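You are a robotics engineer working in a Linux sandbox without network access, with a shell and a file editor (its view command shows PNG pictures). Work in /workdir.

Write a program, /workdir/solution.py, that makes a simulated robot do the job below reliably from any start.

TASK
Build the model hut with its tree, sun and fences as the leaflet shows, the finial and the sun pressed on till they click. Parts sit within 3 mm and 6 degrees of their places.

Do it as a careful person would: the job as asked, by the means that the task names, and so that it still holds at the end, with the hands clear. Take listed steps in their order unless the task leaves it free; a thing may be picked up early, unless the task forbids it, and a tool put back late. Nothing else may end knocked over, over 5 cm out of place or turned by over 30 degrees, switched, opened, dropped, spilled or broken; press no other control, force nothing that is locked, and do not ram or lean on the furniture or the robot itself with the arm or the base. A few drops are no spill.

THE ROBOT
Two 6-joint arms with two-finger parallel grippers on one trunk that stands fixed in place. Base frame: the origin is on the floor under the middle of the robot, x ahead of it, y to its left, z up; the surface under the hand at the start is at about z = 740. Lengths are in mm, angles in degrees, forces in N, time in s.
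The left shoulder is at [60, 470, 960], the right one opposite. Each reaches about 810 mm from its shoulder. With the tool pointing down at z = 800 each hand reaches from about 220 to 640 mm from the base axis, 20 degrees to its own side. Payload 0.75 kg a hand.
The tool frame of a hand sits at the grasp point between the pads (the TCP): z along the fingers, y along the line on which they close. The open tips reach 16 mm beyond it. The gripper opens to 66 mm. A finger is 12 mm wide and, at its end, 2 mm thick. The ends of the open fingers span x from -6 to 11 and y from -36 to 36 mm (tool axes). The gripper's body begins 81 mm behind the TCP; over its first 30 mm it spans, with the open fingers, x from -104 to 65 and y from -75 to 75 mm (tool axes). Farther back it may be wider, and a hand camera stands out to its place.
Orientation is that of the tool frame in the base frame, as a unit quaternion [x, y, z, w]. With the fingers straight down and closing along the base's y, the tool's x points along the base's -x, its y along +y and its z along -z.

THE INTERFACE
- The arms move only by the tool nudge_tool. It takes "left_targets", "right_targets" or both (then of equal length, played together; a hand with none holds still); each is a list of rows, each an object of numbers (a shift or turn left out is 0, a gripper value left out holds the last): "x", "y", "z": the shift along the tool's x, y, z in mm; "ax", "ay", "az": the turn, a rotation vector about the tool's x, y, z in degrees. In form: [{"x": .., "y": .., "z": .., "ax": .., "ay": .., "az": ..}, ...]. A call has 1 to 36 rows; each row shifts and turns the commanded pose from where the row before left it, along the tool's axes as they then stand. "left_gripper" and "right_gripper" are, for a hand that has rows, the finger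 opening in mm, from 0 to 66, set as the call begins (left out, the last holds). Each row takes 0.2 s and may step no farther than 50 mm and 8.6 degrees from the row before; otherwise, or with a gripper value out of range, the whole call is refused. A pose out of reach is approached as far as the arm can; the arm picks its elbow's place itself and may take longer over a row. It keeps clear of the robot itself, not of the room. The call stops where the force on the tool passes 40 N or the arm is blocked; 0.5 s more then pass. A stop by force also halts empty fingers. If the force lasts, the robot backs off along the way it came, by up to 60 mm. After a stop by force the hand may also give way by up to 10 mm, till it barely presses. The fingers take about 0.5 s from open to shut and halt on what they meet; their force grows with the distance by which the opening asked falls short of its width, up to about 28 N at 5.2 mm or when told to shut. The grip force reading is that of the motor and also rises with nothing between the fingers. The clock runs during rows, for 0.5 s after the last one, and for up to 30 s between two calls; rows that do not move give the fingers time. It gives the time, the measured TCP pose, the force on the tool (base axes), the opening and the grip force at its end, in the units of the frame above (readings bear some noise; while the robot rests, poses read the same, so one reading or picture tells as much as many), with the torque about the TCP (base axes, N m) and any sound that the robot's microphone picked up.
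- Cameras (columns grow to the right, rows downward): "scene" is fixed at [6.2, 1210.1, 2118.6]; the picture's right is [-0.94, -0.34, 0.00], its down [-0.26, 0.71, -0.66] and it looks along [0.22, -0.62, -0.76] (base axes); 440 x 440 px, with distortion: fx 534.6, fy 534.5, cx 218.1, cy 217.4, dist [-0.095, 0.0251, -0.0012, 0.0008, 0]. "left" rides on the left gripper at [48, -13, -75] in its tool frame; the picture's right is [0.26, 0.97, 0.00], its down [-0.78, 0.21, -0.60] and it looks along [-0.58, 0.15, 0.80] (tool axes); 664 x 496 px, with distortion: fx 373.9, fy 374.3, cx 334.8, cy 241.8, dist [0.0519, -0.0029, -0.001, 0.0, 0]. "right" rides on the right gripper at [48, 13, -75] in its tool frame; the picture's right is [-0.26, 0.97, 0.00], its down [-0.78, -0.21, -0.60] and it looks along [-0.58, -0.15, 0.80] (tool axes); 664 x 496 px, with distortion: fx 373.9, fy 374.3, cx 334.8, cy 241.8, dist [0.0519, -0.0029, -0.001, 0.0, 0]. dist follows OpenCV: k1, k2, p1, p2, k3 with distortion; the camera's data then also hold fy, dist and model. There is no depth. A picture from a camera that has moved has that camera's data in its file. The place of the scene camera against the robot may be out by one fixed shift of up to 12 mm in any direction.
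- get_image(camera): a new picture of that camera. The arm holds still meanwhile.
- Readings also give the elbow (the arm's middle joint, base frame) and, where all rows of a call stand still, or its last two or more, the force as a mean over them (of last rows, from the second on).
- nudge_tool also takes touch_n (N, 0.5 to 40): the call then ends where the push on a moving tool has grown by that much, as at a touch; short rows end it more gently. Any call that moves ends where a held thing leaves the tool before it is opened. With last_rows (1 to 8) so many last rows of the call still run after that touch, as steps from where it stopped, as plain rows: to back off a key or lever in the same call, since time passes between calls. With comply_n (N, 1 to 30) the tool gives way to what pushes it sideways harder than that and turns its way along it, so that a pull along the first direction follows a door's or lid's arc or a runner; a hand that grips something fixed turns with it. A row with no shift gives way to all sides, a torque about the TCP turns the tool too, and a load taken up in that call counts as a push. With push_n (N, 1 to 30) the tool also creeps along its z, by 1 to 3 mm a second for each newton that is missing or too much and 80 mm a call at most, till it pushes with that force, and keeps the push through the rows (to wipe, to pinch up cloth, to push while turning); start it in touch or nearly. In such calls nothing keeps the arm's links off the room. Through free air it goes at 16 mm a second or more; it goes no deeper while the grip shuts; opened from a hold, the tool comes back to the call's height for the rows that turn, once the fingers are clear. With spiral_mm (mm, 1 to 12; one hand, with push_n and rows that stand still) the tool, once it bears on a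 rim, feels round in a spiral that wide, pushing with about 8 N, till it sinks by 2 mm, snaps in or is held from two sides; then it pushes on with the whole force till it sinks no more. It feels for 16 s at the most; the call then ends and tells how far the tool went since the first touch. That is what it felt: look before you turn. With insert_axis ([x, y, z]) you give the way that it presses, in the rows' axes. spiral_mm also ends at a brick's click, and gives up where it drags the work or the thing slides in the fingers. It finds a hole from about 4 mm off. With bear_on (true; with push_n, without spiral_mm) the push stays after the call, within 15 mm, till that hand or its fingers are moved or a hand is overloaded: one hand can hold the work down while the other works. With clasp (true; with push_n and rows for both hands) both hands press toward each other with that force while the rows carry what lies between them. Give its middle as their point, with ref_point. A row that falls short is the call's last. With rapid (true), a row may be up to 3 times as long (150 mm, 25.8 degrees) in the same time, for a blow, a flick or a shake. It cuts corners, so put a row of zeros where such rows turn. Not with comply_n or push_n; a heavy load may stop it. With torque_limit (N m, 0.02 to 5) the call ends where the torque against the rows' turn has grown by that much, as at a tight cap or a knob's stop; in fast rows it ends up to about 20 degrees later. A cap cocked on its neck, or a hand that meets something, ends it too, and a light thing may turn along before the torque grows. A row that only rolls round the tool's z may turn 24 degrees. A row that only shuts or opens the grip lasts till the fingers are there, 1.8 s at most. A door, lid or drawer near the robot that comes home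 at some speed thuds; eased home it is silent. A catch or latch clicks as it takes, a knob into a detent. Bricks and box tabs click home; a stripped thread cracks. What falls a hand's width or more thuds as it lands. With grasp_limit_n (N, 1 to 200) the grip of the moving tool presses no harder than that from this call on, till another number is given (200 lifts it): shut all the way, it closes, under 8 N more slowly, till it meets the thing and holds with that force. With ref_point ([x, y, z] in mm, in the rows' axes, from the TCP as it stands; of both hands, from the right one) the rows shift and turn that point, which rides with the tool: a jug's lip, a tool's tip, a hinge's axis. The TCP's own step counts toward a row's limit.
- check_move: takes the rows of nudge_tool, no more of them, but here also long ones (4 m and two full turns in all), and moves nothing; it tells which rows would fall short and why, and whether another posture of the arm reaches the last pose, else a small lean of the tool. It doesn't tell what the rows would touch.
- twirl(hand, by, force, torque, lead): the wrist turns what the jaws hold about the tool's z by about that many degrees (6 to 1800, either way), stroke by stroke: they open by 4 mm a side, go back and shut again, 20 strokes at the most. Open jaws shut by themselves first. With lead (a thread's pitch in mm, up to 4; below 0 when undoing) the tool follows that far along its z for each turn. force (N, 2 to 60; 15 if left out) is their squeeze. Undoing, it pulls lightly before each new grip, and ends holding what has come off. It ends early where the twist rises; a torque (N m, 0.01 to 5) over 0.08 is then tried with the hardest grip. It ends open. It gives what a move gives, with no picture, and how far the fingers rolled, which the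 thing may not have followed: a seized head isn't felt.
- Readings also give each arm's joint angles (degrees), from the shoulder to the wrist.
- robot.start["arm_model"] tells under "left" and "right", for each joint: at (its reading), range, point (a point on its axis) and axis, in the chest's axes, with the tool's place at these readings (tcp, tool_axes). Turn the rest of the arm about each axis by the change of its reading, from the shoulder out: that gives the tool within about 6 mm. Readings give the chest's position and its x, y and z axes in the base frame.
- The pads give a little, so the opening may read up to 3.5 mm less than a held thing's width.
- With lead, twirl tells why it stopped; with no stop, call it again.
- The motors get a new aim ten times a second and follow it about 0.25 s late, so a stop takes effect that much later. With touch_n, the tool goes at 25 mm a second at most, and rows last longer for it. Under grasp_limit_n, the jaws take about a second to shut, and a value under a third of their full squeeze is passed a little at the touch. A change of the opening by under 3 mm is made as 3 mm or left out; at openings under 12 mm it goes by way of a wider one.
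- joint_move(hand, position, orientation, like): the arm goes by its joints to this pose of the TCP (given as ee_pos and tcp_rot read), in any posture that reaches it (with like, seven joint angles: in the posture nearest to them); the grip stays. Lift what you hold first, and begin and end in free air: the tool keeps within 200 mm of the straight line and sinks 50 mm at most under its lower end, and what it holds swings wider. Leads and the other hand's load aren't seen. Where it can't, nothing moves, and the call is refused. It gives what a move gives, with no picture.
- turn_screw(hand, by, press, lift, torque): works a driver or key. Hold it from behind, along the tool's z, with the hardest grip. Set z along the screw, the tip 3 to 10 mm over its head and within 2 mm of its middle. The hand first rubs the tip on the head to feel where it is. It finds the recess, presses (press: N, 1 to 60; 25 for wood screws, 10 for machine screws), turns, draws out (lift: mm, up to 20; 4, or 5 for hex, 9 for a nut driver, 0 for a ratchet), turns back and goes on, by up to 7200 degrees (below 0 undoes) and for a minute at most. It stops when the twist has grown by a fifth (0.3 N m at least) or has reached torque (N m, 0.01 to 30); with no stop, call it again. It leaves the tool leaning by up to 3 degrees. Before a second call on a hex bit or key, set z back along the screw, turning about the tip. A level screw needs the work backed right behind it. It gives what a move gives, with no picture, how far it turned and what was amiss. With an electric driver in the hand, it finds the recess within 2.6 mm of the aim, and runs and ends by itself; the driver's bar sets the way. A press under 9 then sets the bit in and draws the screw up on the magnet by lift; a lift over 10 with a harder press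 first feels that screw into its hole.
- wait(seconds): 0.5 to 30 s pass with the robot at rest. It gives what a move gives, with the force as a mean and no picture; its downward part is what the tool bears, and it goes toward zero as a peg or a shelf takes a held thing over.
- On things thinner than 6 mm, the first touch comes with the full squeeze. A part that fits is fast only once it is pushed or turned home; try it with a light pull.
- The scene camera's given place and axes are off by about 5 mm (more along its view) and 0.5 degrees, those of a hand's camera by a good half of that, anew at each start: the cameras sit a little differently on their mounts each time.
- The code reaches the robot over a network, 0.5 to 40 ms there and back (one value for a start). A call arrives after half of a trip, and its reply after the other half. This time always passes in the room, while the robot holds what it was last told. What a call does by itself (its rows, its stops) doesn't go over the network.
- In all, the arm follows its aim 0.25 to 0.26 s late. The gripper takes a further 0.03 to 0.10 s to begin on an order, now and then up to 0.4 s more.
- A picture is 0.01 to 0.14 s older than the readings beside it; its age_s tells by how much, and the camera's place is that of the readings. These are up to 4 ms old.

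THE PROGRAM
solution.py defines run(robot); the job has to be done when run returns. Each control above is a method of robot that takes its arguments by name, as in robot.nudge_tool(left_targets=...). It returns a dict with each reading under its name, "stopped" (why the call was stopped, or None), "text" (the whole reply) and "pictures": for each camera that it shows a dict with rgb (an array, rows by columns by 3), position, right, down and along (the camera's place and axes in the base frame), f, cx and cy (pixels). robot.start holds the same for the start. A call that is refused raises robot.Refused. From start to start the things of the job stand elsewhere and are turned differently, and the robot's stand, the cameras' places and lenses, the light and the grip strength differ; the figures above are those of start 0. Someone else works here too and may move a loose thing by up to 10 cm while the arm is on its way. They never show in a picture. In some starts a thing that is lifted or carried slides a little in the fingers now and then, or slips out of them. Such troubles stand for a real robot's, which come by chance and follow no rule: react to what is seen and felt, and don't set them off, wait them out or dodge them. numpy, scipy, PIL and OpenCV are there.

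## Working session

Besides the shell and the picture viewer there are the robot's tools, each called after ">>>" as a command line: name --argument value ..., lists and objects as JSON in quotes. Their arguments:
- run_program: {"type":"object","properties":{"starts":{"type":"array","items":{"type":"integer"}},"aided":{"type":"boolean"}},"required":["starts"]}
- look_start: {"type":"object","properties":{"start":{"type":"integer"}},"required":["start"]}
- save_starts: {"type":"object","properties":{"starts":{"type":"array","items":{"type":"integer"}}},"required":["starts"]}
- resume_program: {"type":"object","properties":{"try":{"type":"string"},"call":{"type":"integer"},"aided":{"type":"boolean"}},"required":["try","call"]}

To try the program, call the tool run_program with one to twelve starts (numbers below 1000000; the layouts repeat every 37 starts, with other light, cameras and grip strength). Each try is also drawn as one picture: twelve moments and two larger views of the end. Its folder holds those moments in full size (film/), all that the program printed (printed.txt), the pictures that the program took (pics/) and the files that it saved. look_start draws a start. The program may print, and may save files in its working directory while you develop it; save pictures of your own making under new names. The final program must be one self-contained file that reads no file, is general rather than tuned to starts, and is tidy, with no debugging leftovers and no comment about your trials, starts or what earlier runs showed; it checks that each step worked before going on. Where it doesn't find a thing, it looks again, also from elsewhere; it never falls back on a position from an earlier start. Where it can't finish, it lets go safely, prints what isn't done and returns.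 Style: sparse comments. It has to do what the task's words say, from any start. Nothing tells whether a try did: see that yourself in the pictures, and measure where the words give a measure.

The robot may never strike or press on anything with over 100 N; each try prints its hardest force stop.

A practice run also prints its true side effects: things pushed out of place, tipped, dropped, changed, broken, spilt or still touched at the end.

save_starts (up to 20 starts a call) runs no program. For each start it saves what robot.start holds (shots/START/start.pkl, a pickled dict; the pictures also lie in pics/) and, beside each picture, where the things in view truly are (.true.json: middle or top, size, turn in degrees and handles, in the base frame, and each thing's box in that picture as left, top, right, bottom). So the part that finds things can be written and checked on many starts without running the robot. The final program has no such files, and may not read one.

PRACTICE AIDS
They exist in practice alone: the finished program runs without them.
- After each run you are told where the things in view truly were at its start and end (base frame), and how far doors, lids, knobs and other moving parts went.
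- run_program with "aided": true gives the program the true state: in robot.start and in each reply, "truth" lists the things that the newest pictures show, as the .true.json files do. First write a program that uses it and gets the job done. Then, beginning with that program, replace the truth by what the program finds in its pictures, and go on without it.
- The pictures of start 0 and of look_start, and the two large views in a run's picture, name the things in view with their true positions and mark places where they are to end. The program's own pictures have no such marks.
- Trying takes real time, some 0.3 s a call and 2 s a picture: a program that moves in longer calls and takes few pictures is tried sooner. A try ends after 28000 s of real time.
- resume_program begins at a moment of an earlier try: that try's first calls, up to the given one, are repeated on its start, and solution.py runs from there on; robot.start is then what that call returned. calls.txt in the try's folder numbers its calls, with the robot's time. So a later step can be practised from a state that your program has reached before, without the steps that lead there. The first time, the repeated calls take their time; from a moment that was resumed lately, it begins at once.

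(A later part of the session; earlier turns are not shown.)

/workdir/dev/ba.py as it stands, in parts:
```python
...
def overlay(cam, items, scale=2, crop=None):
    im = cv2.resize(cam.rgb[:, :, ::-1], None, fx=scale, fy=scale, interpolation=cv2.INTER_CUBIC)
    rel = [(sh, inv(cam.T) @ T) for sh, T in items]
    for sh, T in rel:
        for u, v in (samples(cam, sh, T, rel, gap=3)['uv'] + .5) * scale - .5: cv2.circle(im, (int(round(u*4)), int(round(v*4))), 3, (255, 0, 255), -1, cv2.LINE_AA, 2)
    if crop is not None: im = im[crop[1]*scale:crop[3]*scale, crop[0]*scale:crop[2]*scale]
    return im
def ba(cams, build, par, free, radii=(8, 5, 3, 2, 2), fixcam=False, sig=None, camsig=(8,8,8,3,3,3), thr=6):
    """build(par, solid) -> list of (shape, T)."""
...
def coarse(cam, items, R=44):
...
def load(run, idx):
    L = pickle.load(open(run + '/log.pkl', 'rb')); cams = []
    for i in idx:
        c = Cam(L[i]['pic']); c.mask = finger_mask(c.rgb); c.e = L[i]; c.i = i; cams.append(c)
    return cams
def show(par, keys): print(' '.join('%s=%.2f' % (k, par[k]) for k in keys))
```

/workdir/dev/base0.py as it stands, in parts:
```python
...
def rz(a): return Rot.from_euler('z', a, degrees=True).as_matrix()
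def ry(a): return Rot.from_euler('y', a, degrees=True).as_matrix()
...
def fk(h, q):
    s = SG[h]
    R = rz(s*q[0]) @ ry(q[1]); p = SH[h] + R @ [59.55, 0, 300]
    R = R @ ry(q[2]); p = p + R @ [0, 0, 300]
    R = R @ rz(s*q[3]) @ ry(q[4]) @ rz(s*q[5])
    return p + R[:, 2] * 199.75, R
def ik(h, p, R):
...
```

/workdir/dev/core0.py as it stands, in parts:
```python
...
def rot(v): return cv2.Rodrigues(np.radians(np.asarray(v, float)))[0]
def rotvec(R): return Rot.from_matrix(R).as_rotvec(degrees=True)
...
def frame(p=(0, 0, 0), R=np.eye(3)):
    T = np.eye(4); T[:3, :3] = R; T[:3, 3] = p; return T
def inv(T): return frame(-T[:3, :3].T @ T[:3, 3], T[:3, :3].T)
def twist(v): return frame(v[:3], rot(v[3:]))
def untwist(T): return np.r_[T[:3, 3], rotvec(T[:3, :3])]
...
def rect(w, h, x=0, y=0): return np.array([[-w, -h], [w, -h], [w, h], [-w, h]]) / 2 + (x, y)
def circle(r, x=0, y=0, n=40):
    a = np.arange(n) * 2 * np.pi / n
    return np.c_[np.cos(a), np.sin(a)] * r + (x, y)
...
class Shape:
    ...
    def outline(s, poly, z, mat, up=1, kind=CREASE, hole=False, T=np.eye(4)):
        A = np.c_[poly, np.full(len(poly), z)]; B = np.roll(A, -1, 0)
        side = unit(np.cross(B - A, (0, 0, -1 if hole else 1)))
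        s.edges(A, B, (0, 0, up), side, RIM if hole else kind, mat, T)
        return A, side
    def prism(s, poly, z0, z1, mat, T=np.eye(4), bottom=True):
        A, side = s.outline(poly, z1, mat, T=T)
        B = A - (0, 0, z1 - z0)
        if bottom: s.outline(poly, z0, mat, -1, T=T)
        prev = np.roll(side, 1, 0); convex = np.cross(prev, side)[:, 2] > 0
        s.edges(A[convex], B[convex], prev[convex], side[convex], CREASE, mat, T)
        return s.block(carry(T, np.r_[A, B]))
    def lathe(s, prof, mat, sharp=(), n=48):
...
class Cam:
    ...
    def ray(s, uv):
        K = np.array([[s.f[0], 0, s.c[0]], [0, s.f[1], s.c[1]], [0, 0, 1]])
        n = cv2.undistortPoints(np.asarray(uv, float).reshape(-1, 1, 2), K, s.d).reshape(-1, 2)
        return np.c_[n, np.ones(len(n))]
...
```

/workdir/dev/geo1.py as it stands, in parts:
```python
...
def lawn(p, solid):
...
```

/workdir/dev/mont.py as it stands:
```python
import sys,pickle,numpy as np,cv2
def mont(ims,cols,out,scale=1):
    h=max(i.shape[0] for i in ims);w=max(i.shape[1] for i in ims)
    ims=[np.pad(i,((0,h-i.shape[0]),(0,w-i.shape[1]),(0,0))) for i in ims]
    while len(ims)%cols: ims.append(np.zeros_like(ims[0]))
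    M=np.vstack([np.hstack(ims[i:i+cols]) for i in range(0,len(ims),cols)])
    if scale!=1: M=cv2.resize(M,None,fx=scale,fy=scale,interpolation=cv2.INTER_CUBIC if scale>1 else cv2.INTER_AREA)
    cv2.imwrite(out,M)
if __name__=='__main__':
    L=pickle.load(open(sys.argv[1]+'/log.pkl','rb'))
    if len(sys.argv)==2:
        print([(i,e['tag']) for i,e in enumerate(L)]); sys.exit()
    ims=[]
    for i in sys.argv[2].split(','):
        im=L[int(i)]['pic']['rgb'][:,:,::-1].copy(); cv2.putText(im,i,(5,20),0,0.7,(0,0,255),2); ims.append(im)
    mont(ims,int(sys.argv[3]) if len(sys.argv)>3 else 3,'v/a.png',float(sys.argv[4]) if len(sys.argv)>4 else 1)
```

View /workdir/v/a.png

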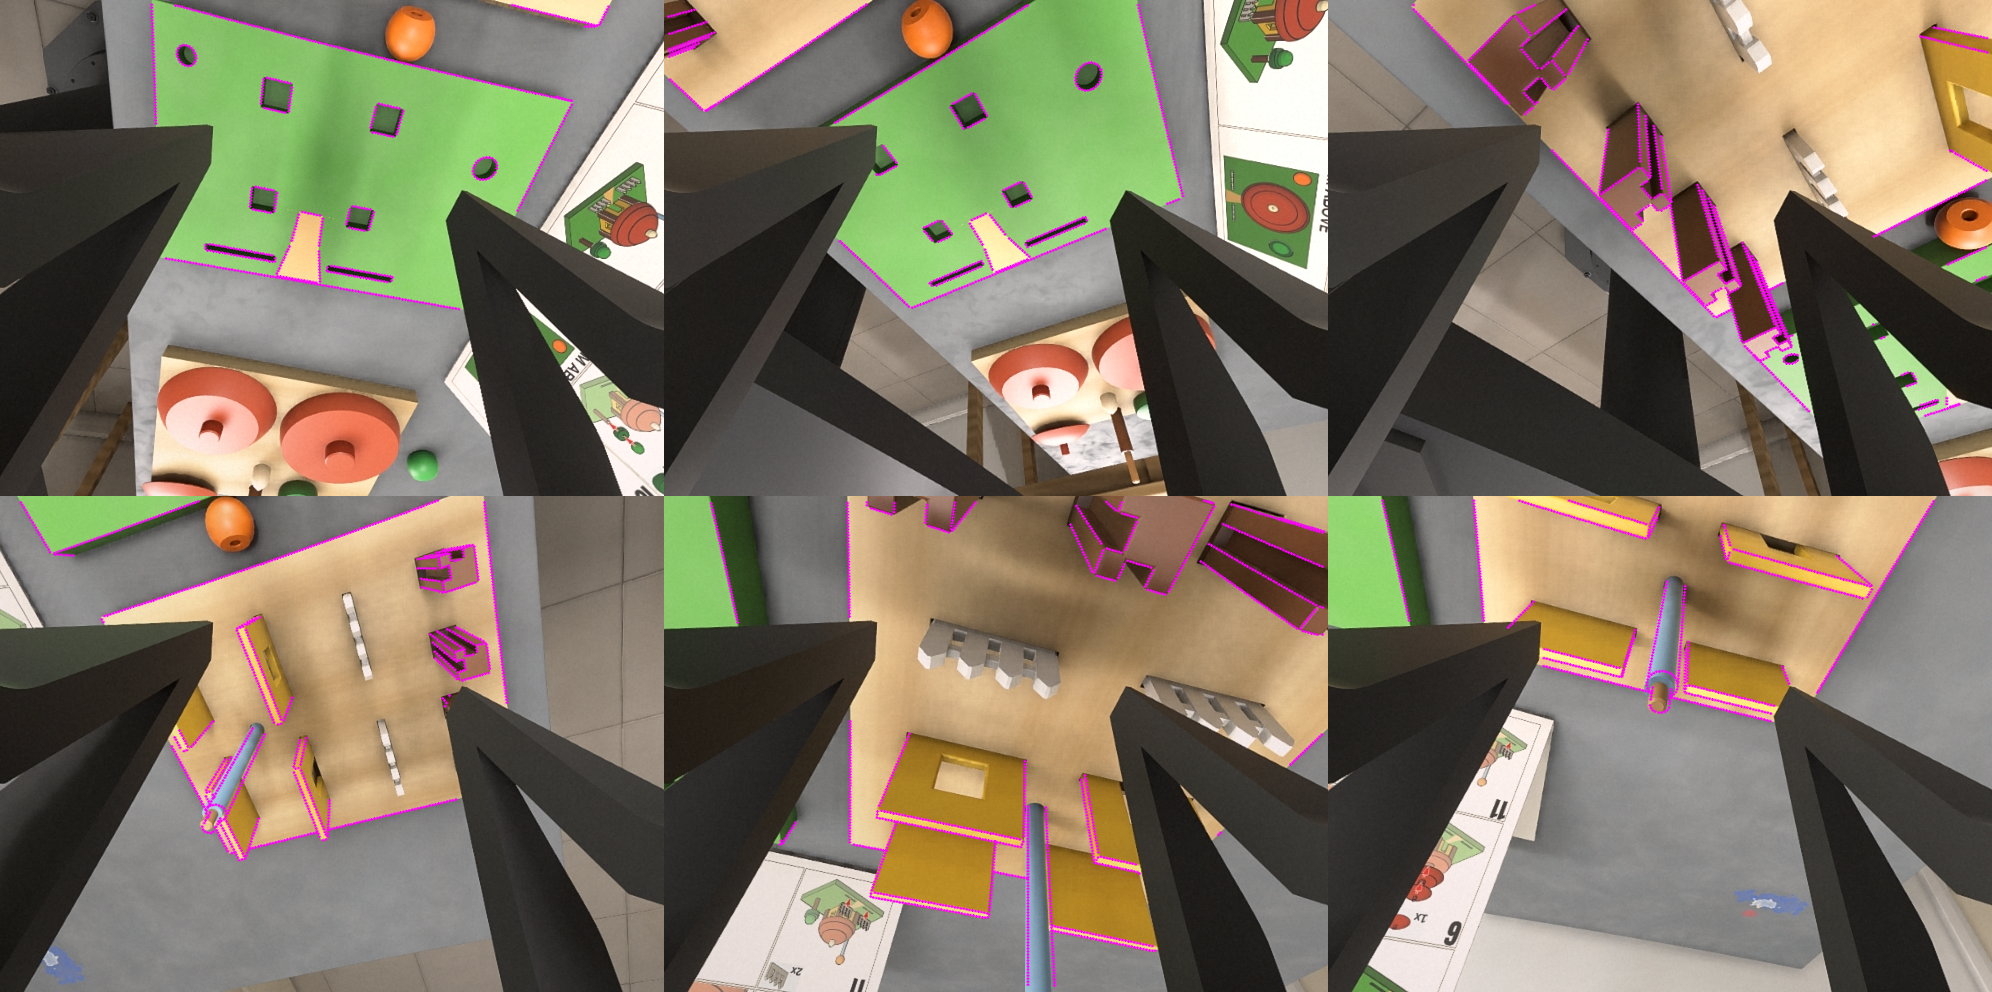

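```bash
cd /workdir && cat > dev/kin1.py <<'EOF'
from ba import *
from scipy.optimize import least_squares
import base0
par,TT=pickle.load(open('dev/geo1.pkl','rb'))
L=pickle.load(open('runs/005_start0/log.pkl','rb'))
D=[]
for i,T in TT.items():
    l=L[i]['last']; Rt=Rot.from_quat(l['left_tcp_rot']).as_matrix(); p=np.array(l['left_ee_pos'])
    c=Cam(L[i]['pic'])
    q=base0.ik('left',p,Rt); qc=base0.ik('left',*L[i]['cmd'])
    if q is None or qc is None: print('skip',i); continue
    D.append((q,T,c.read,frame(p,Rt),qc))
    print(i,(q-qc), (q-np.delete(l['left_joint angles'],2)))
def FK(q):
    p,R=base0.fk('left',q); return frame(p,R)
def grav(q):
    a=np.radians; 
    s2=np.sin(a(q[1]+11)); s4=np.sin(a(q[1]+q[2])); 
    p,R=base0.fk('left',q); R5=rz(-q[0])@ry(q[1]+q[2]); R6=R5@rz(-q[3])
    m=np.cross(R[:,2],[0,0,-1])
    return np.array([0,s2+0.6*s4,s4,-m@R5[:,2],m@R6[:,1],0]),s2,s4
def model(x,d,mode):
    q,T,read,tool,qc=d
    g,s2,s4=grav(q)
    dq=x[:6].copy()
    if 'g' in mode: dq+=x[12:18]*g; dq[1]+=x[12]*s4
    if 'b' in mode: dq+=x[18:24]*np.tanh((q-qc)/0.1)
    M=inv(tool)@read
    B=twist(x[24:30]) if 'w' in mode else np.eye(4)
    B=frame((400,300,760))@B@frame((-400,-300,-760))
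    return B@tool@inv(FK(q))@FK(q+dq)@twist(x[6:12])@M
for mode in ('','g','b','gb','gbw'):
    def f(x): return np.r_[np.concatenate([untwist(inv(d[1])@model(x,d,mode))*[1,1,1,4,4,4] for d in D]),x*0.1]
    r=least_squares(f,np.zeros(30)); e=r.fun[:-30].reshape(-1,6)/[1,1,1,4,4,4]
    print(mode,'rms',np.sqrt((e**2).mean(0))); print(r.x.reshape(-1,6))
EOF
python3 dev/kin1.py
```

```text
0 [-0.2   0.83 -0.27 -0.34  0.29 -0.25] [ 0.07 -0.01 -0.05 -0.14 -0.07  0.13]
9 [ 0.38 -0.55  0.9  -0.41 -0.56  0.02] [ 0.04 -0.08  0.04  0.   -0.09  0.09]
10 [ 0.16  1.81 -0.54  0.05 -0.13  0.37] [-0.01  0.06 -0.06  0.03 -0.06  0.05]
11 [ 0.37  1.99 -0.9   0.    0.65  0.32] [-0.04  0.05 -0.03  0.15  0.03 -0.04]
12 [-0.08 -0.24  0.16 -0.51  0.35 -0.24] [-0.03 -0.02 -0.09 -0.01  0.08  0.11]
13 [ 0.07 -0.25  0.08  0.25  0.24  0.11] [-0.03  0.01 -0.11  0.15  0.16 -0.09]
14 [-0.07 -0.17 -0.75 -0.46  0.47  0.19] [-0.01 -0.02 -0.06 -0.01 -0.05  0.  ]
15 [ 0.09 -0.05 -1.11 -0.12  0.71  0.17] [-0.03 -0.16  0.17  0.03 -0.26  0.04]
16 [ 0.11 -0.18 -0.58 -0.46  0.34  0.49] [-0.01 -0.02  0.06  0.1  -0.07 -0.  ]
17 [-0.06 -0.14 -0.87  0.32  0.47 -0.32] [-0.   -0.08  0.06 -0.01 -0.13  0.04]
18 [-0.2  -0.67 -0.47  0.59  0.29 -0.47] [-0.04  0.   -0.01  0.02 -0.06  0.04]
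19 [ 0.23 -0.31 -0.46  0.27  0.35 -0.15] [ 0.09  0.02  0.05 -0.14 -0.07  0.13]
20 [-0.27 -0.6  -0.25  0.77  0.07 -0.49] [-0.04  0.    0.11  0.17 -0.08 -0.06]
21 [-0.15 -0.28 -0.71  0.55  0.28 -0.46] [-0.04  0.01 -0.05 -0.05 -0.05  0.05]
22 [-0.3  -0.38  0.28  0.22  0.01  0.26] [-0.03 -0.03 -0.02  0.06 -0.01 -0.01]
23 [-0.03  1.36 -0.37  0.51  0.04 -0.2 ] [ 0.02 -0.03  0.02  0.02 -0.01 -0.05]
24 [-0.26 -0.21  0.18 -0.01  0.   -0.38] [ 0.09 -0.02  0.07 -0.1  -0.1   0.05]
25 [-0.06 -0.48 -0.61  0.24  0.35 -0.1 ] [-0.02 -0.04 -0.04 -0.06 -0.07  0.04]
26 [-0.08 -0.39 -0.29  0.46 -0.05 -0.31] [-0.02 -0.08  0.1   0.06 -0.15  0.06]
27 [-0.26 -0.13 -0.48  0.66 -0.08 -0.63] [ 0.   -0.03  0.07  0.06 -0.14 -0.06]
28 [-0.43 -0.54 -0.12  0.44 -0.05 -0.1 ] [ 0.03  0.02  0.02  0.04 -0.05  0.06]
 rms [1.9  1.95 1.31 0.08 0.11 0.1 ]
[[-0.75 -1.23  1.55  2.74 -2.47 -1.82]
 [-0.44 -0.25  1.13  0.36  0.15  1.82]
 [ 0.    0.    0.    0.    0.    0.  ]
 [ 0.    0.    0.    0.    0.    0.  ]
 [ 0.    0.    0.    0.    0.    0.  ]]
g rms [1.92 1.66 1.   0.14 0.14 0.12]
[[-0.74  1.28 -0.26  2.75 -2.82 -1.83]
 [-0.39 -0.3  -0.62  0.35  0.18  1.83]
 [-3.28  0.53  2.3   0.29  0.14  0.  ]
 [ 0.    0.    0.    0.    0.    0.  ]
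 [ 0.    0.    0.    0.    0.    0.  ]]
b rms [1.41 1.8  1.09 0.14 0.12 0.15]
[[-0.76 -1.23  1.56  2.87 -2.44 -1.82]
 [-0.64 -0.24  0.8   0.32  0.05  1.82]
 [-0.   -0.   -0.   -0.   -0.   -0.  ]
 [ 0.13 -0.06 -0.   -0.28 -0.05  0.09]
 [ 0.    0.    0.    0.    0.    0.  ]]
gb rms [1.35 1.47 0.79 0.2  0.14 0.16]
[[-0.76  1.79 -0.33  2.88 -2.9  -1.83]
 [-0.48 -0.36 -1.33  0.31  0.09  1.83]
 [-3.82  0.59  2.47  0.33  0.    0.  ]
 [ 0.15  0.02  0.05 -0.28 -0.01  0.09]
 [ 0.    0.    0.    0.    0.    0.  ]]
gbw rms [0.26 0.22 0.24 0.05 0.05 0.04]
[[-0.24  0.25 -0.48  2.49 -1.91 -1.85]
 [-1.34  0.17  0.87  0.27  0.14  1.85]
 [-0.44  0.01  0.05 -0.15 -0.22 -0.  ]
 [-0.01  0.01  0.02 -0.02 -0.   -0.01]
 [-8.31  3.94 -1.55 -0.22  0.39  0.7 ]]
```

```bash
cd /workdir && sed -i "s/for mode in ('','g','b','gb','gbw')/for mode in ('w','gw','bw')/; s/^    print(i,(q-qc).*$//" dev/kin1.py && echo "print(e)" >> dev/kin1.py && python3 dev/kin1.py
```

```text
w rms [0.27 0.23 0.26 0.05 0.05 0.05]
[[-0.22 -0.2  -0.49  2.47 -1.82 -1.84]
 [-1.28  0.18  1.05  0.27  0.16  1.84]
 [ 0.    0.    0.   -0.    0.   -0.  ]
 [-0.    0.   -0.    0.    0.    0.  ]
 [-8.39  3.97 -1.97 -0.22  0.42  0.71]]
gw rms [0.27 0.23 0.23 0.05 0.05 0.04]
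[[-0.23  0.16 -0.6   2.49 -1.9  -1.85]
 [-1.32  0.19  0.72  0.27  0.14  1.85]
 [-0.34 -0.01  0.16 -0.18 -0.22  0.  ]
 [-0.    0.   -0.    0.    0.    0.  ]
 [-8.43  3.99 -1.94 -0.21  0.42  0.71]]
bw rms [0.27 0.22 0.26 0.05 0.05 0.04]
[[-0.23 -0.17 -0.49  2.48 -1.82 -1.84]
 [-1.35  0.2   1.23  0.27  0.16  1.84]
 [-0.    0.   -0.    0.   -0.    0.  ]
 [-0.02 -0.01 -0.   -0.02  0.   -0.01]
 [-8.26  3.92 -1.53 -0.23  0.38  0.7 ]]
[[ 0.08 -0.02 -0.13  0.   -0.02 -0.02]
 [-0.33  0.35  0.39  0.01  0.01  0.04]
 [-0.29 -0.37  0.42 -0.06  0.07 -0.  ]
 [-0.1  -0.21 -0.   -0.03  0.08  0.01]
 [ 0.05  0.11 -0.2   0.01 -0.03 -0.01]
 [-0.2  -0.22 -0.07 -0.01 -0.02  0.01]
 [-0.46 -0.12 -0.16 -0.02  0.01  0.  ]
 [ 0.24  0.23 -0.    0.01 -0.05  0.08]
 [ 0.41 -0.32  0.07 -0.07 -0.02 -0.05]
 [-0.03  0.08 -0.09 -0.01  0.03 -0.01]
 [ 0.24  0.24 -0.06  0.09  0.06 -0.03]
 [ 0.35 -0.42  0.07 -0.06 -0.11  0.11]
 [ 0.23 -0.01  0.17 -0.07 -0.   -0.05]
 [-0.31  0.36  0.02  0.09  0.03  0.  ]
 [-0.09 -0.1   0.1  -0.03  0.02  0.03]
 [-0.27  0.1   0.05  0.01  0.06 -0.03]
 [-0.17  0.16  0.    0.04  0.03  0.03]
 [ 0.17  0.23 -0.02  0.01 -0.01 -0.02]
 [ 0.48 -0.12 -0.19 -0.06 -0.09 -0.02]
 [-0.27  0.06 -0.85  0.09  0.03 -0.08]
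 [ 0.25 -0.02  0.45  0.06 -0.08  0.01]]
```

```bash
cd /workdir && cat > dev/geo2.py <<'EOF'
from ba import *
def dome(r, z0, z1, r1=0, n=6):
    # spherical cap from (r, z0) to (r1, z1)
    zc = (r1**2 + z1**2 - r**2 - z0**2) / (2 * (z1 - z0)); R = np.hypot(r, z0 - zc)
    a = np.linspace(np.arcsin((z0 - zc) / R), np.arcsin(min(1,(z1 - zc) / R)), n)
    return list(np.c_[R * np.cos(a), zc + R * np.sin(a)])
def build(p, solid):
    out = []
    T = frame((p['Tx'], p['Ty'], 758), rz(p['Ta']))
    out.append((Shape(solid).prism(rect(p['Tl'], p['Tw']), -18, 0, 0, bottom=False), T))
    for k in 'LM':
        s = Shape(solid).lathe([(0, 0), (p[k+'r0'], 0), ((p[k+'r0']+p[k+'r1'])/2+p[k+'b'], p[k+'h']/2), (p[k+'r1'], p[k+'h']), (0, p[k+'h'])], 0, (1, 3), n=96)
        s.lathe([(p[k+'k'], p[k+'h']), (p[k+'k'], p[k+'t'] - 1), (p[k+'k'] - 1, p[k+'t']), (0, p[k+'t'])], 0, (2,))
        out.append((s, frame((p[k+'x'], p[k+'y'], 758))))
    s = Shape(solid).lathe([(0, 0)] + dome(p['Sr'], 0, p['Sh']), 0, (1,), n=96).lathe([(p['Sk'], p['Sh']-1), (p['Sk'], p['St'] - 1), (p['Sk'] - 1, p['St']), (0, p['St'])], 0, (2,))
    out.append((s, frame((p['Sx'], p['Sy'], p['Sz']), rot((p['Sa'], p['Sb'], 0))) @ frame((0, 0, -17.5))))
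    s = Shape(solid).lathe([(0, 0), (p['Kr'], 0), (p['Kr'], p['Kh']), (0, p['Kh'])], 0, (2,)).lathe([(p['Kp'], p['Kh']), (p['Kp'], p['Kt'] - 1), (p['Kp'] - 1, p['Kt']), (0, p['Kt'])], 0)
    out.append((s, frame((p['Kx'], p['Ky'], 746))))
    s = Shape(solid).lathe([(0, 0), (p['C0'], 0), (p['C1'], 3), (p['C2'], 8), (p['C3'], 13), (p['C4'], 18), (p['C5'], p['Ch']), (0, p['Ch'])], 0).outline(circle(p['Cr']), p['Ch'], 0, hole=True)
    out.append((s, frame((p['Cx'], p['Cy'], 758))))
    s = Shape(solid).lathe([(0, 0), (p['F0'], 0), (p['F1'], 6), (p['F2'], 12), (p['F3'], 17), (p['F4'], 22), (p['F5'], p['Fh']-1), (0, p['Fh'])], 0)
    out.append((s, frame((p['Fx'], p['Fy'], 758))))
    return out
par = dict(Tx=450, Ty=-208, Ta=-3, Tl=310, Tw=280, Lx=532, Ly=-151, Lr0=76, Lr1=71, Lb=0.5, Lh=24, Lk=17, Lt=37, Mx=379, My=-135, Mr0=70.5, Mr1=52, Mb=1.5, Mh=24, Mk=11, Mt=37,
  Sx=339, Sy=-323, Sz=773, Sa=17, Sb=-5, Sr=51.5, Sh=20, Sk=6, St=35, Kx=443, Ky=-292, Kr=9, Kh=70, Kp=5, Kt=111, Cx=501, Cy=-284, C0=24, C1=27, C2=28, C3=27.5, C4=24, C5=16, Ch=22, Cr=5.5, Fx=445, Fy=-243, F0=12, F1=12, F2=12, F3=11, F4=8, F5=3, Fh=27)
if __name__ == '__main__':
    import rect as RC
    cams = load('runs/005_start0', [29] + list(range(38, 54)))
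    b2 = lambda p, s: build(p, s)[1:3]
    for c in cams: coarse(c, build(par, True)[1:3]+build(par, True)[4:6])
    pickle.dump({c.i: c.T for c in cams}, open('dev/geo2c.pkl', 'wb'))
    for c in cams: print(c.i, rotvec(c.T[:3, :3] @ c.read[:3, :3].T))
    mont([overlay(c, build(par, True), 1) for c in cams if c.i in (29, 39, 40, 41, 47, 53)], 3, 'v/a.png')
EOF
time python3 dev/geo2.py
```

```text
Traceback (most recent call last):
  File "/workdir/dev/geo2.py", line 30, in <module>
    for c in cams: coarse(c, build(par, True)[1:3]+build(par, True)[4:6])
                   ~~~~~~^^^^^^^^^^^^^^^^^^^^^^^^^^^^^^^^^^^^^^^^^^^^^^^^
  File "/workdir/dev/ba.py", line 50, in coarse
    S = [samples(cam, sh, T, rel, gap=8) for sh, T in rel]; uv = np.vstack([s['uv'] for s in S]); n = np.vstack([s['n'] for s in S])
         ~~~~~~~^^^^^^^^^^^^^^^^^^^^^^^^
  File "/workdir/dev/core0.py", line 96, in samples
    Ti = inv(To); ok[ok] &= ~hidden(Ti[:3, 3], carry(Ti, P[ok]), sh)
                             ~~~~~~^^^^^^^^^^^^^^^^^^^^^^^^^^^^^^^^^
  File "/workdir/dev/core0.py", line 71, in hidden
    for H, c, r in shape.solids:
                   ^^^^^^^^^^^^
AttributeError: 'tuple' object has no attribute 'solids'

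real	0m1.583s
user	0m1.428s
sys	0m0.368s
```

View /workdir/v/a.png

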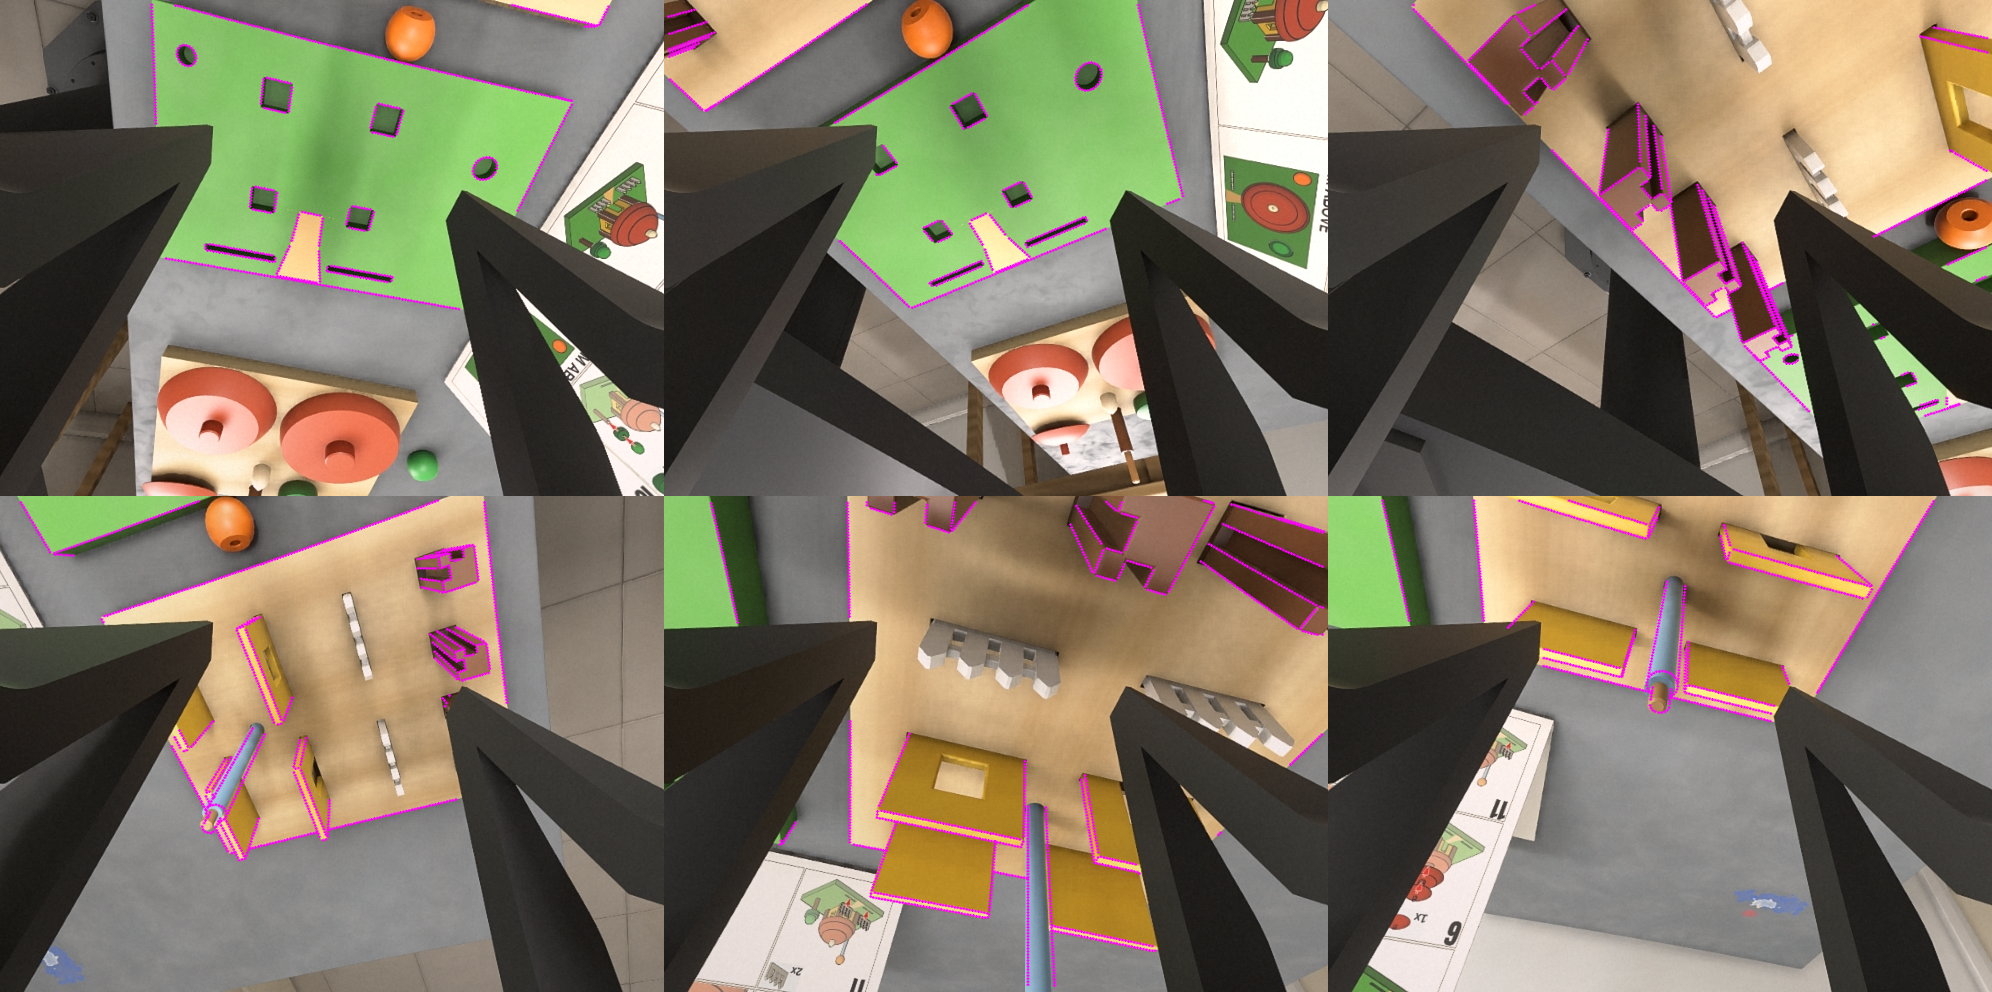

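```bash
cd /workdir && sed -i "s/, 0).outline(circle(p\['Cr'\]), p\['Ch'\], 0, hole=True)/, 0); s.outline(circle(p['Cr']), p['Ch'], 0, hole=True)/; s/(29, 39, 40, 41, 47, 53)\], 3/(39, 40, 41)], 3/" dev/geo2.py && time python3 dev/geo2.py
```

```text
29 [ 2.07 -0.57 -0.9 ]
38 [ 1.9  -0.55 -1.23]
39 [ 2.3  -0.59 -1.59]
40 [ 2.06  0.34 -2.06]
41 [ 2.52 -1.7  -1.51]
42 [ 3.01 -0.82 -3.  ]
43 [ 2.18 -1.01 -0.  ]
44 [ 1.57  0.02 -1.36]
45 [ 2.32  0.24 -1.6 ]
46 [ 1.27 -1.28 -1.87]
47 [ 1.77 -0.9  -2.57]
48 [ 1.97 -1.53 -1.39]
49 [ 2.25 -0.79 -2.35]
50 [ 2.62 -0.49 -3.22]
51 [ 2.12 -1.09 -2.58]
52 [ 2.6  -0.5  -3.23]
53 [ 2.27 -0.79 -2.33]
real	0m11.067s
user	0m10.573s
sys	0m0.703s
```

View /workdir/v/a.png

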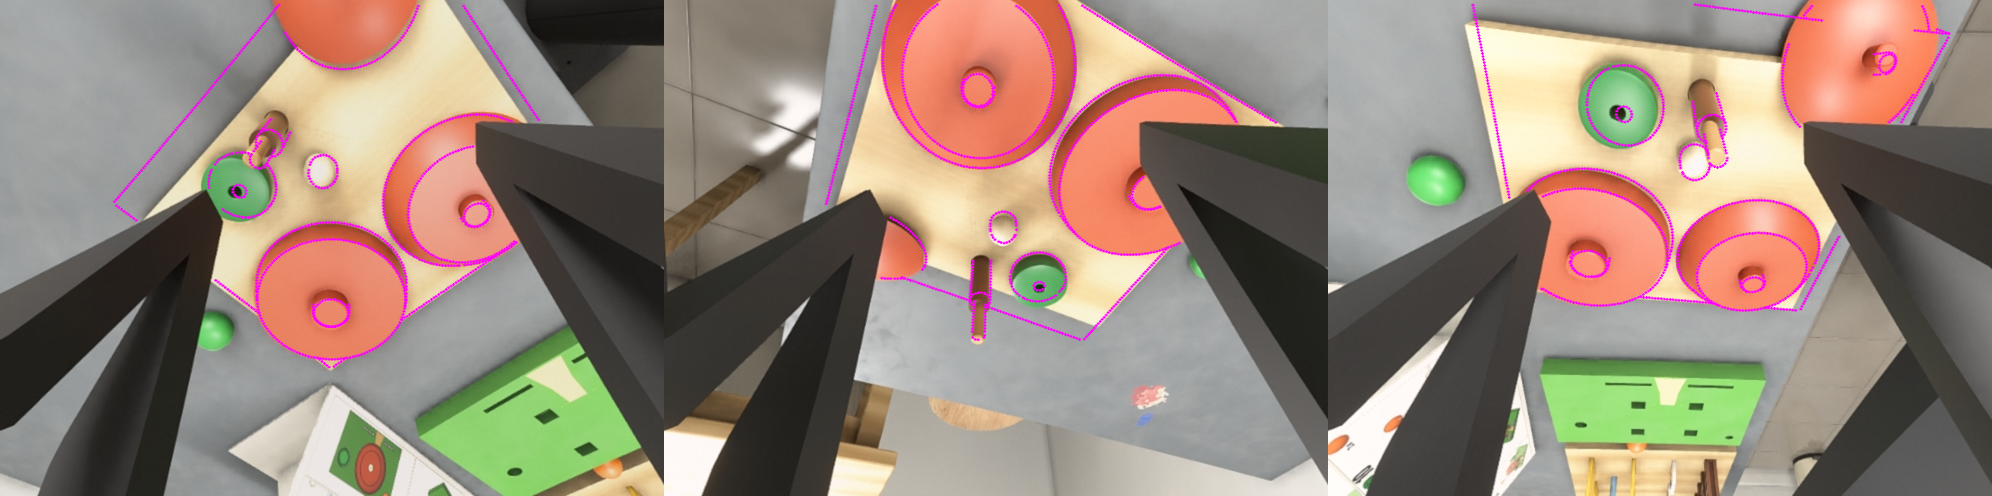

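```bash
cd /workdir && cat > dev/geo3.py <<'EOF'
from ba import *
import geo1, geo2
par1,_=pickle.load(open('dev/geo1.pkl','rb'))
LAWN=geo1.lawn(par1,True)
par=dict(geo2.par); par.update(Tx=454,Ty=-195,Tl=300,Tw=250,Lr0=75,Lk=15,Mk=10.5,Kh=72)
cams = load('runs/005_start0', [29] + list(range(38, 54)))
TT=pickle.load(open('dev/geo2c.pkl','rb'))
for c in cams: c.T=TT[c.i]
def b1(p,s): return [(LAWN,frame((465,174,766)))]+geo2.build(p,s)
par,rms,n=ba(cams,lambda p,s:b1(p,s)[:4],par,['Tx','Ty','Ta'],radii=(12,8,5),sig=dict(Tx=10,Ty=10))
c=[c for c in cams if c.i==38][0]; r=c.T[:3,:3]@c.ray([401.5,357.5])[0]; g=c.T[:3,3]+r*(750-c.T[2,3])/r[2]; print(g)
par.update(Gx=g[0],Gy=g[1],G0=17,G1=20,G2=21,G3=19.5,G4=15,G5=7,Gh=27)
def b2(p,s):
    return b1(p,s)+[(Shape(s).lathe([(0, 0), (p['G0'], 0), (p['G1'], 3), (p['G2'], 8), (p['G3'], 14), (p['G4'], 20), (p['G5'], p['Gh']-1.5), (0, p['Gh'])], 0),frame((p['Gx'],p['Gy'],740)))]
par,rms,n=ba(cams,b2,par,[k for k in par if k[1] in 'xyzab' and k not in('Lb','Mb')],radii=(8,6,5))
par,rms,n=ba(cams,b2,par,list(par),radii=(5,4,3,2,2))
show(par,par); print(rms,n)
pickle.dump((par,{c.i:c.T for c in cams}),open('dev/geo3.pkl','wb'))
C={c.i:c for c in cams}
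mont([overlay(C[50],b2(par,True),2,(250,0,570,380)),overlay(C[46],b2(par,True),2,(240,40,570,440)),overlay(C[41],b2(par,True),2,(170,0,540,320))],3,'v/a.png')
EOF
time python3 dev/geo3.py
```

```text
[ 664.37 -202.51  750.  ]
Tx=457.55 Ty=-193.22 Ta=-2.98 Tl=300.09 Tw=250.35 Lx=534.39 Ly=-150.62 Lr0=76.00 Lr1=71.25 Lb=1.25 Lh=20.51 Lk=18.64 Lt=34.61 Mx=380.55 My=-134.52 Mr0=70.60 Mr1=52.13 Mb=1.74 Mh=22.55 Mk=11.49 Mt=36.50 Sx=340.70 Sy=-323.86 Sz=773.25 Sa=18.19 Sb=-0.91 Sr=51.60 Sh=20.84 Sk=6.25 St=34.01 Kx=444.58 Ky=-292.56 Kr=8.92 Kh=73.73 Kp=5.02 Kt=110.69 Cx=503.41 Cy=-283.56 C0=26.05 C1=26.82 C2=27.63 C3=27.91 C4=27.72 C5=16.00 Ch=20.80 Cr=5.34 Fx=447.24 Fy=-244.43 F0=11.98 F1=12.05 F2=12.40 F3=10.21 F4=6.81 F5=2.44 Fh=26.24 Gx=662.98 Gy=-203.44 G0=18.40 G1=20.33 G2=20.96 G3=20.36 G4=17.75 G5=12.81 Gh=26.08
[0.12 0.11 0.1  0.15 0.13 0.19 0.17 0.16 0.13 0.14 0.13 0.19 0.13 0.13 0.15 0.15 0.2 ] [953, 1200, 1250, 1047, 1434, 764, 1005, 1176, 1379, 942, 1116, 789, 1312, 786, 1129, 877, 1375]
real	0m19.288s
user	0m26.312s
sys	0m0.248s
```

View /workdir/v/a.png

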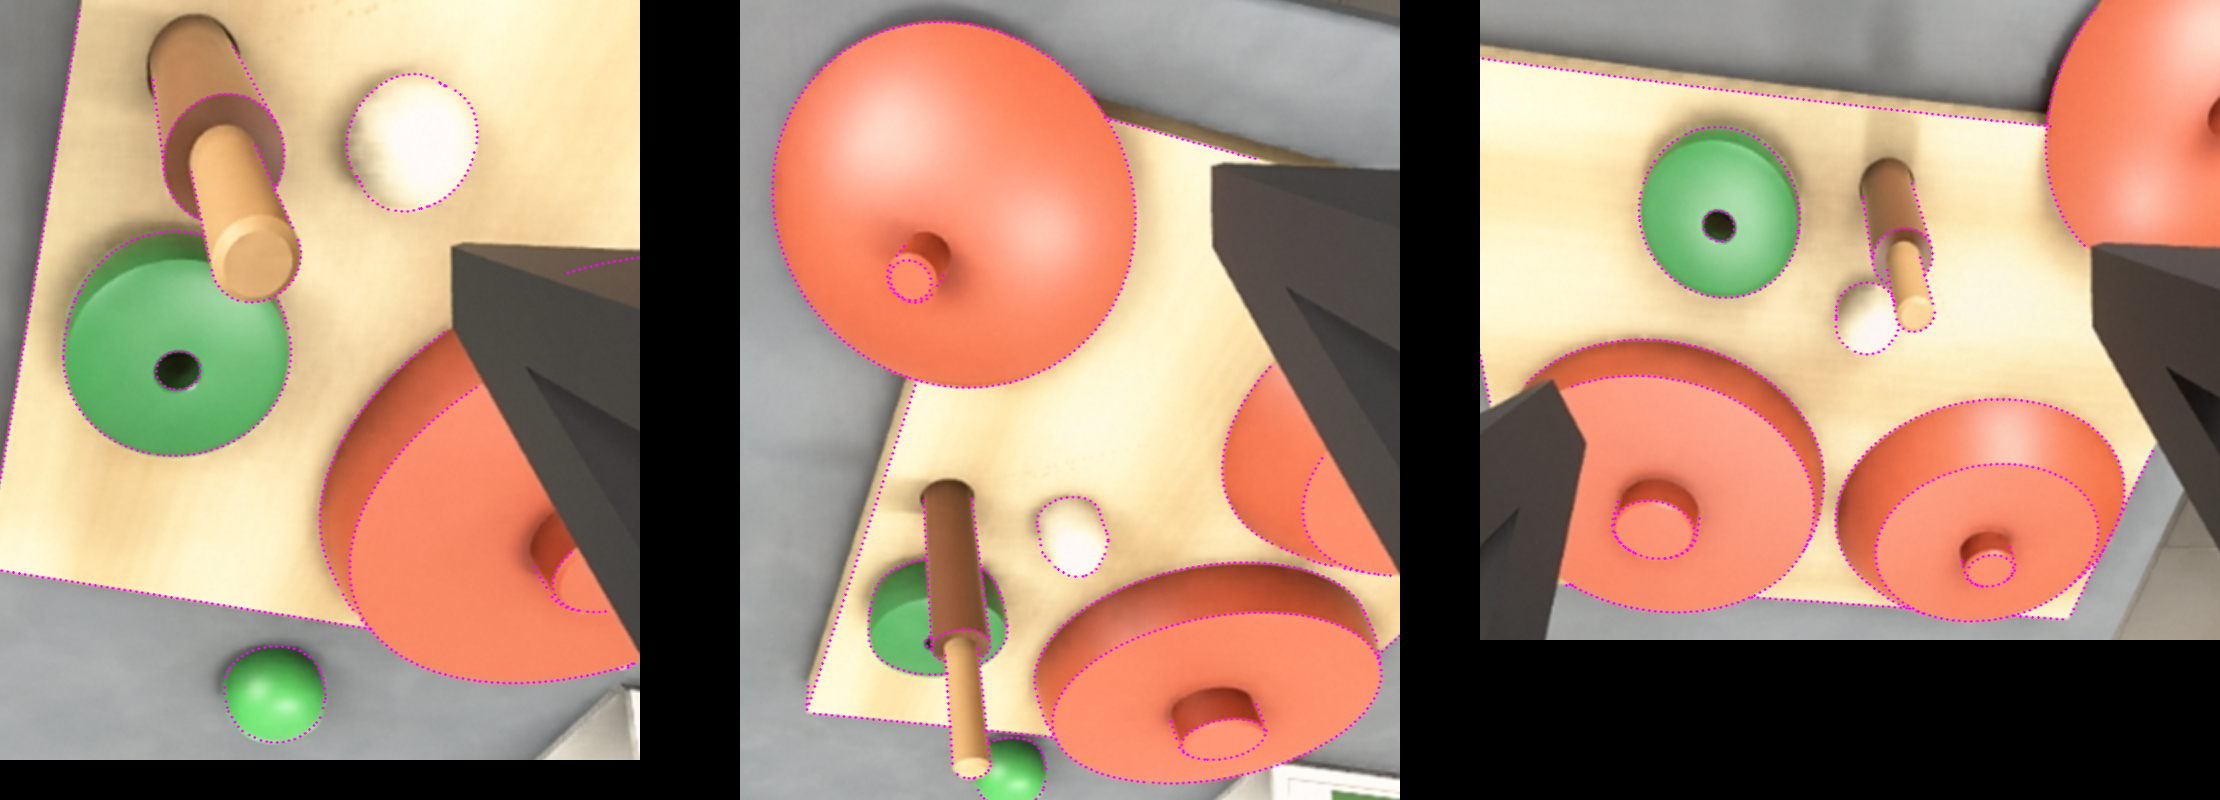

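```bash
cd /workdir && python3 - <<'EOF'
import sys; sys.path.insert(0,'dev')
from ba import *
L=pickle.load(open('runs/005_start0/log.pkl','rb'))
ims=[]
for i in (0,2,4,5,6,7):
    im=L[i]['pic']['rgb'][:,:,::-1]; im=(255*np.clip(im/150.,0,1)**0.8).astype(np.uint8).copy()
    for k in range(0,664,100): cv2.line(im,(k,0),(k,8),(0,0,255)); cv2.line(im,(0,k),(8,k),(0,0,255))
    cv2.putText(im,str(L[i]['last']['left_finger_gap']),(5,30),0,0.7,(0,0,255),2); ims.append(im)
mont(ims,3,'v/a.png')
EOF
```

```text
(no output)
```

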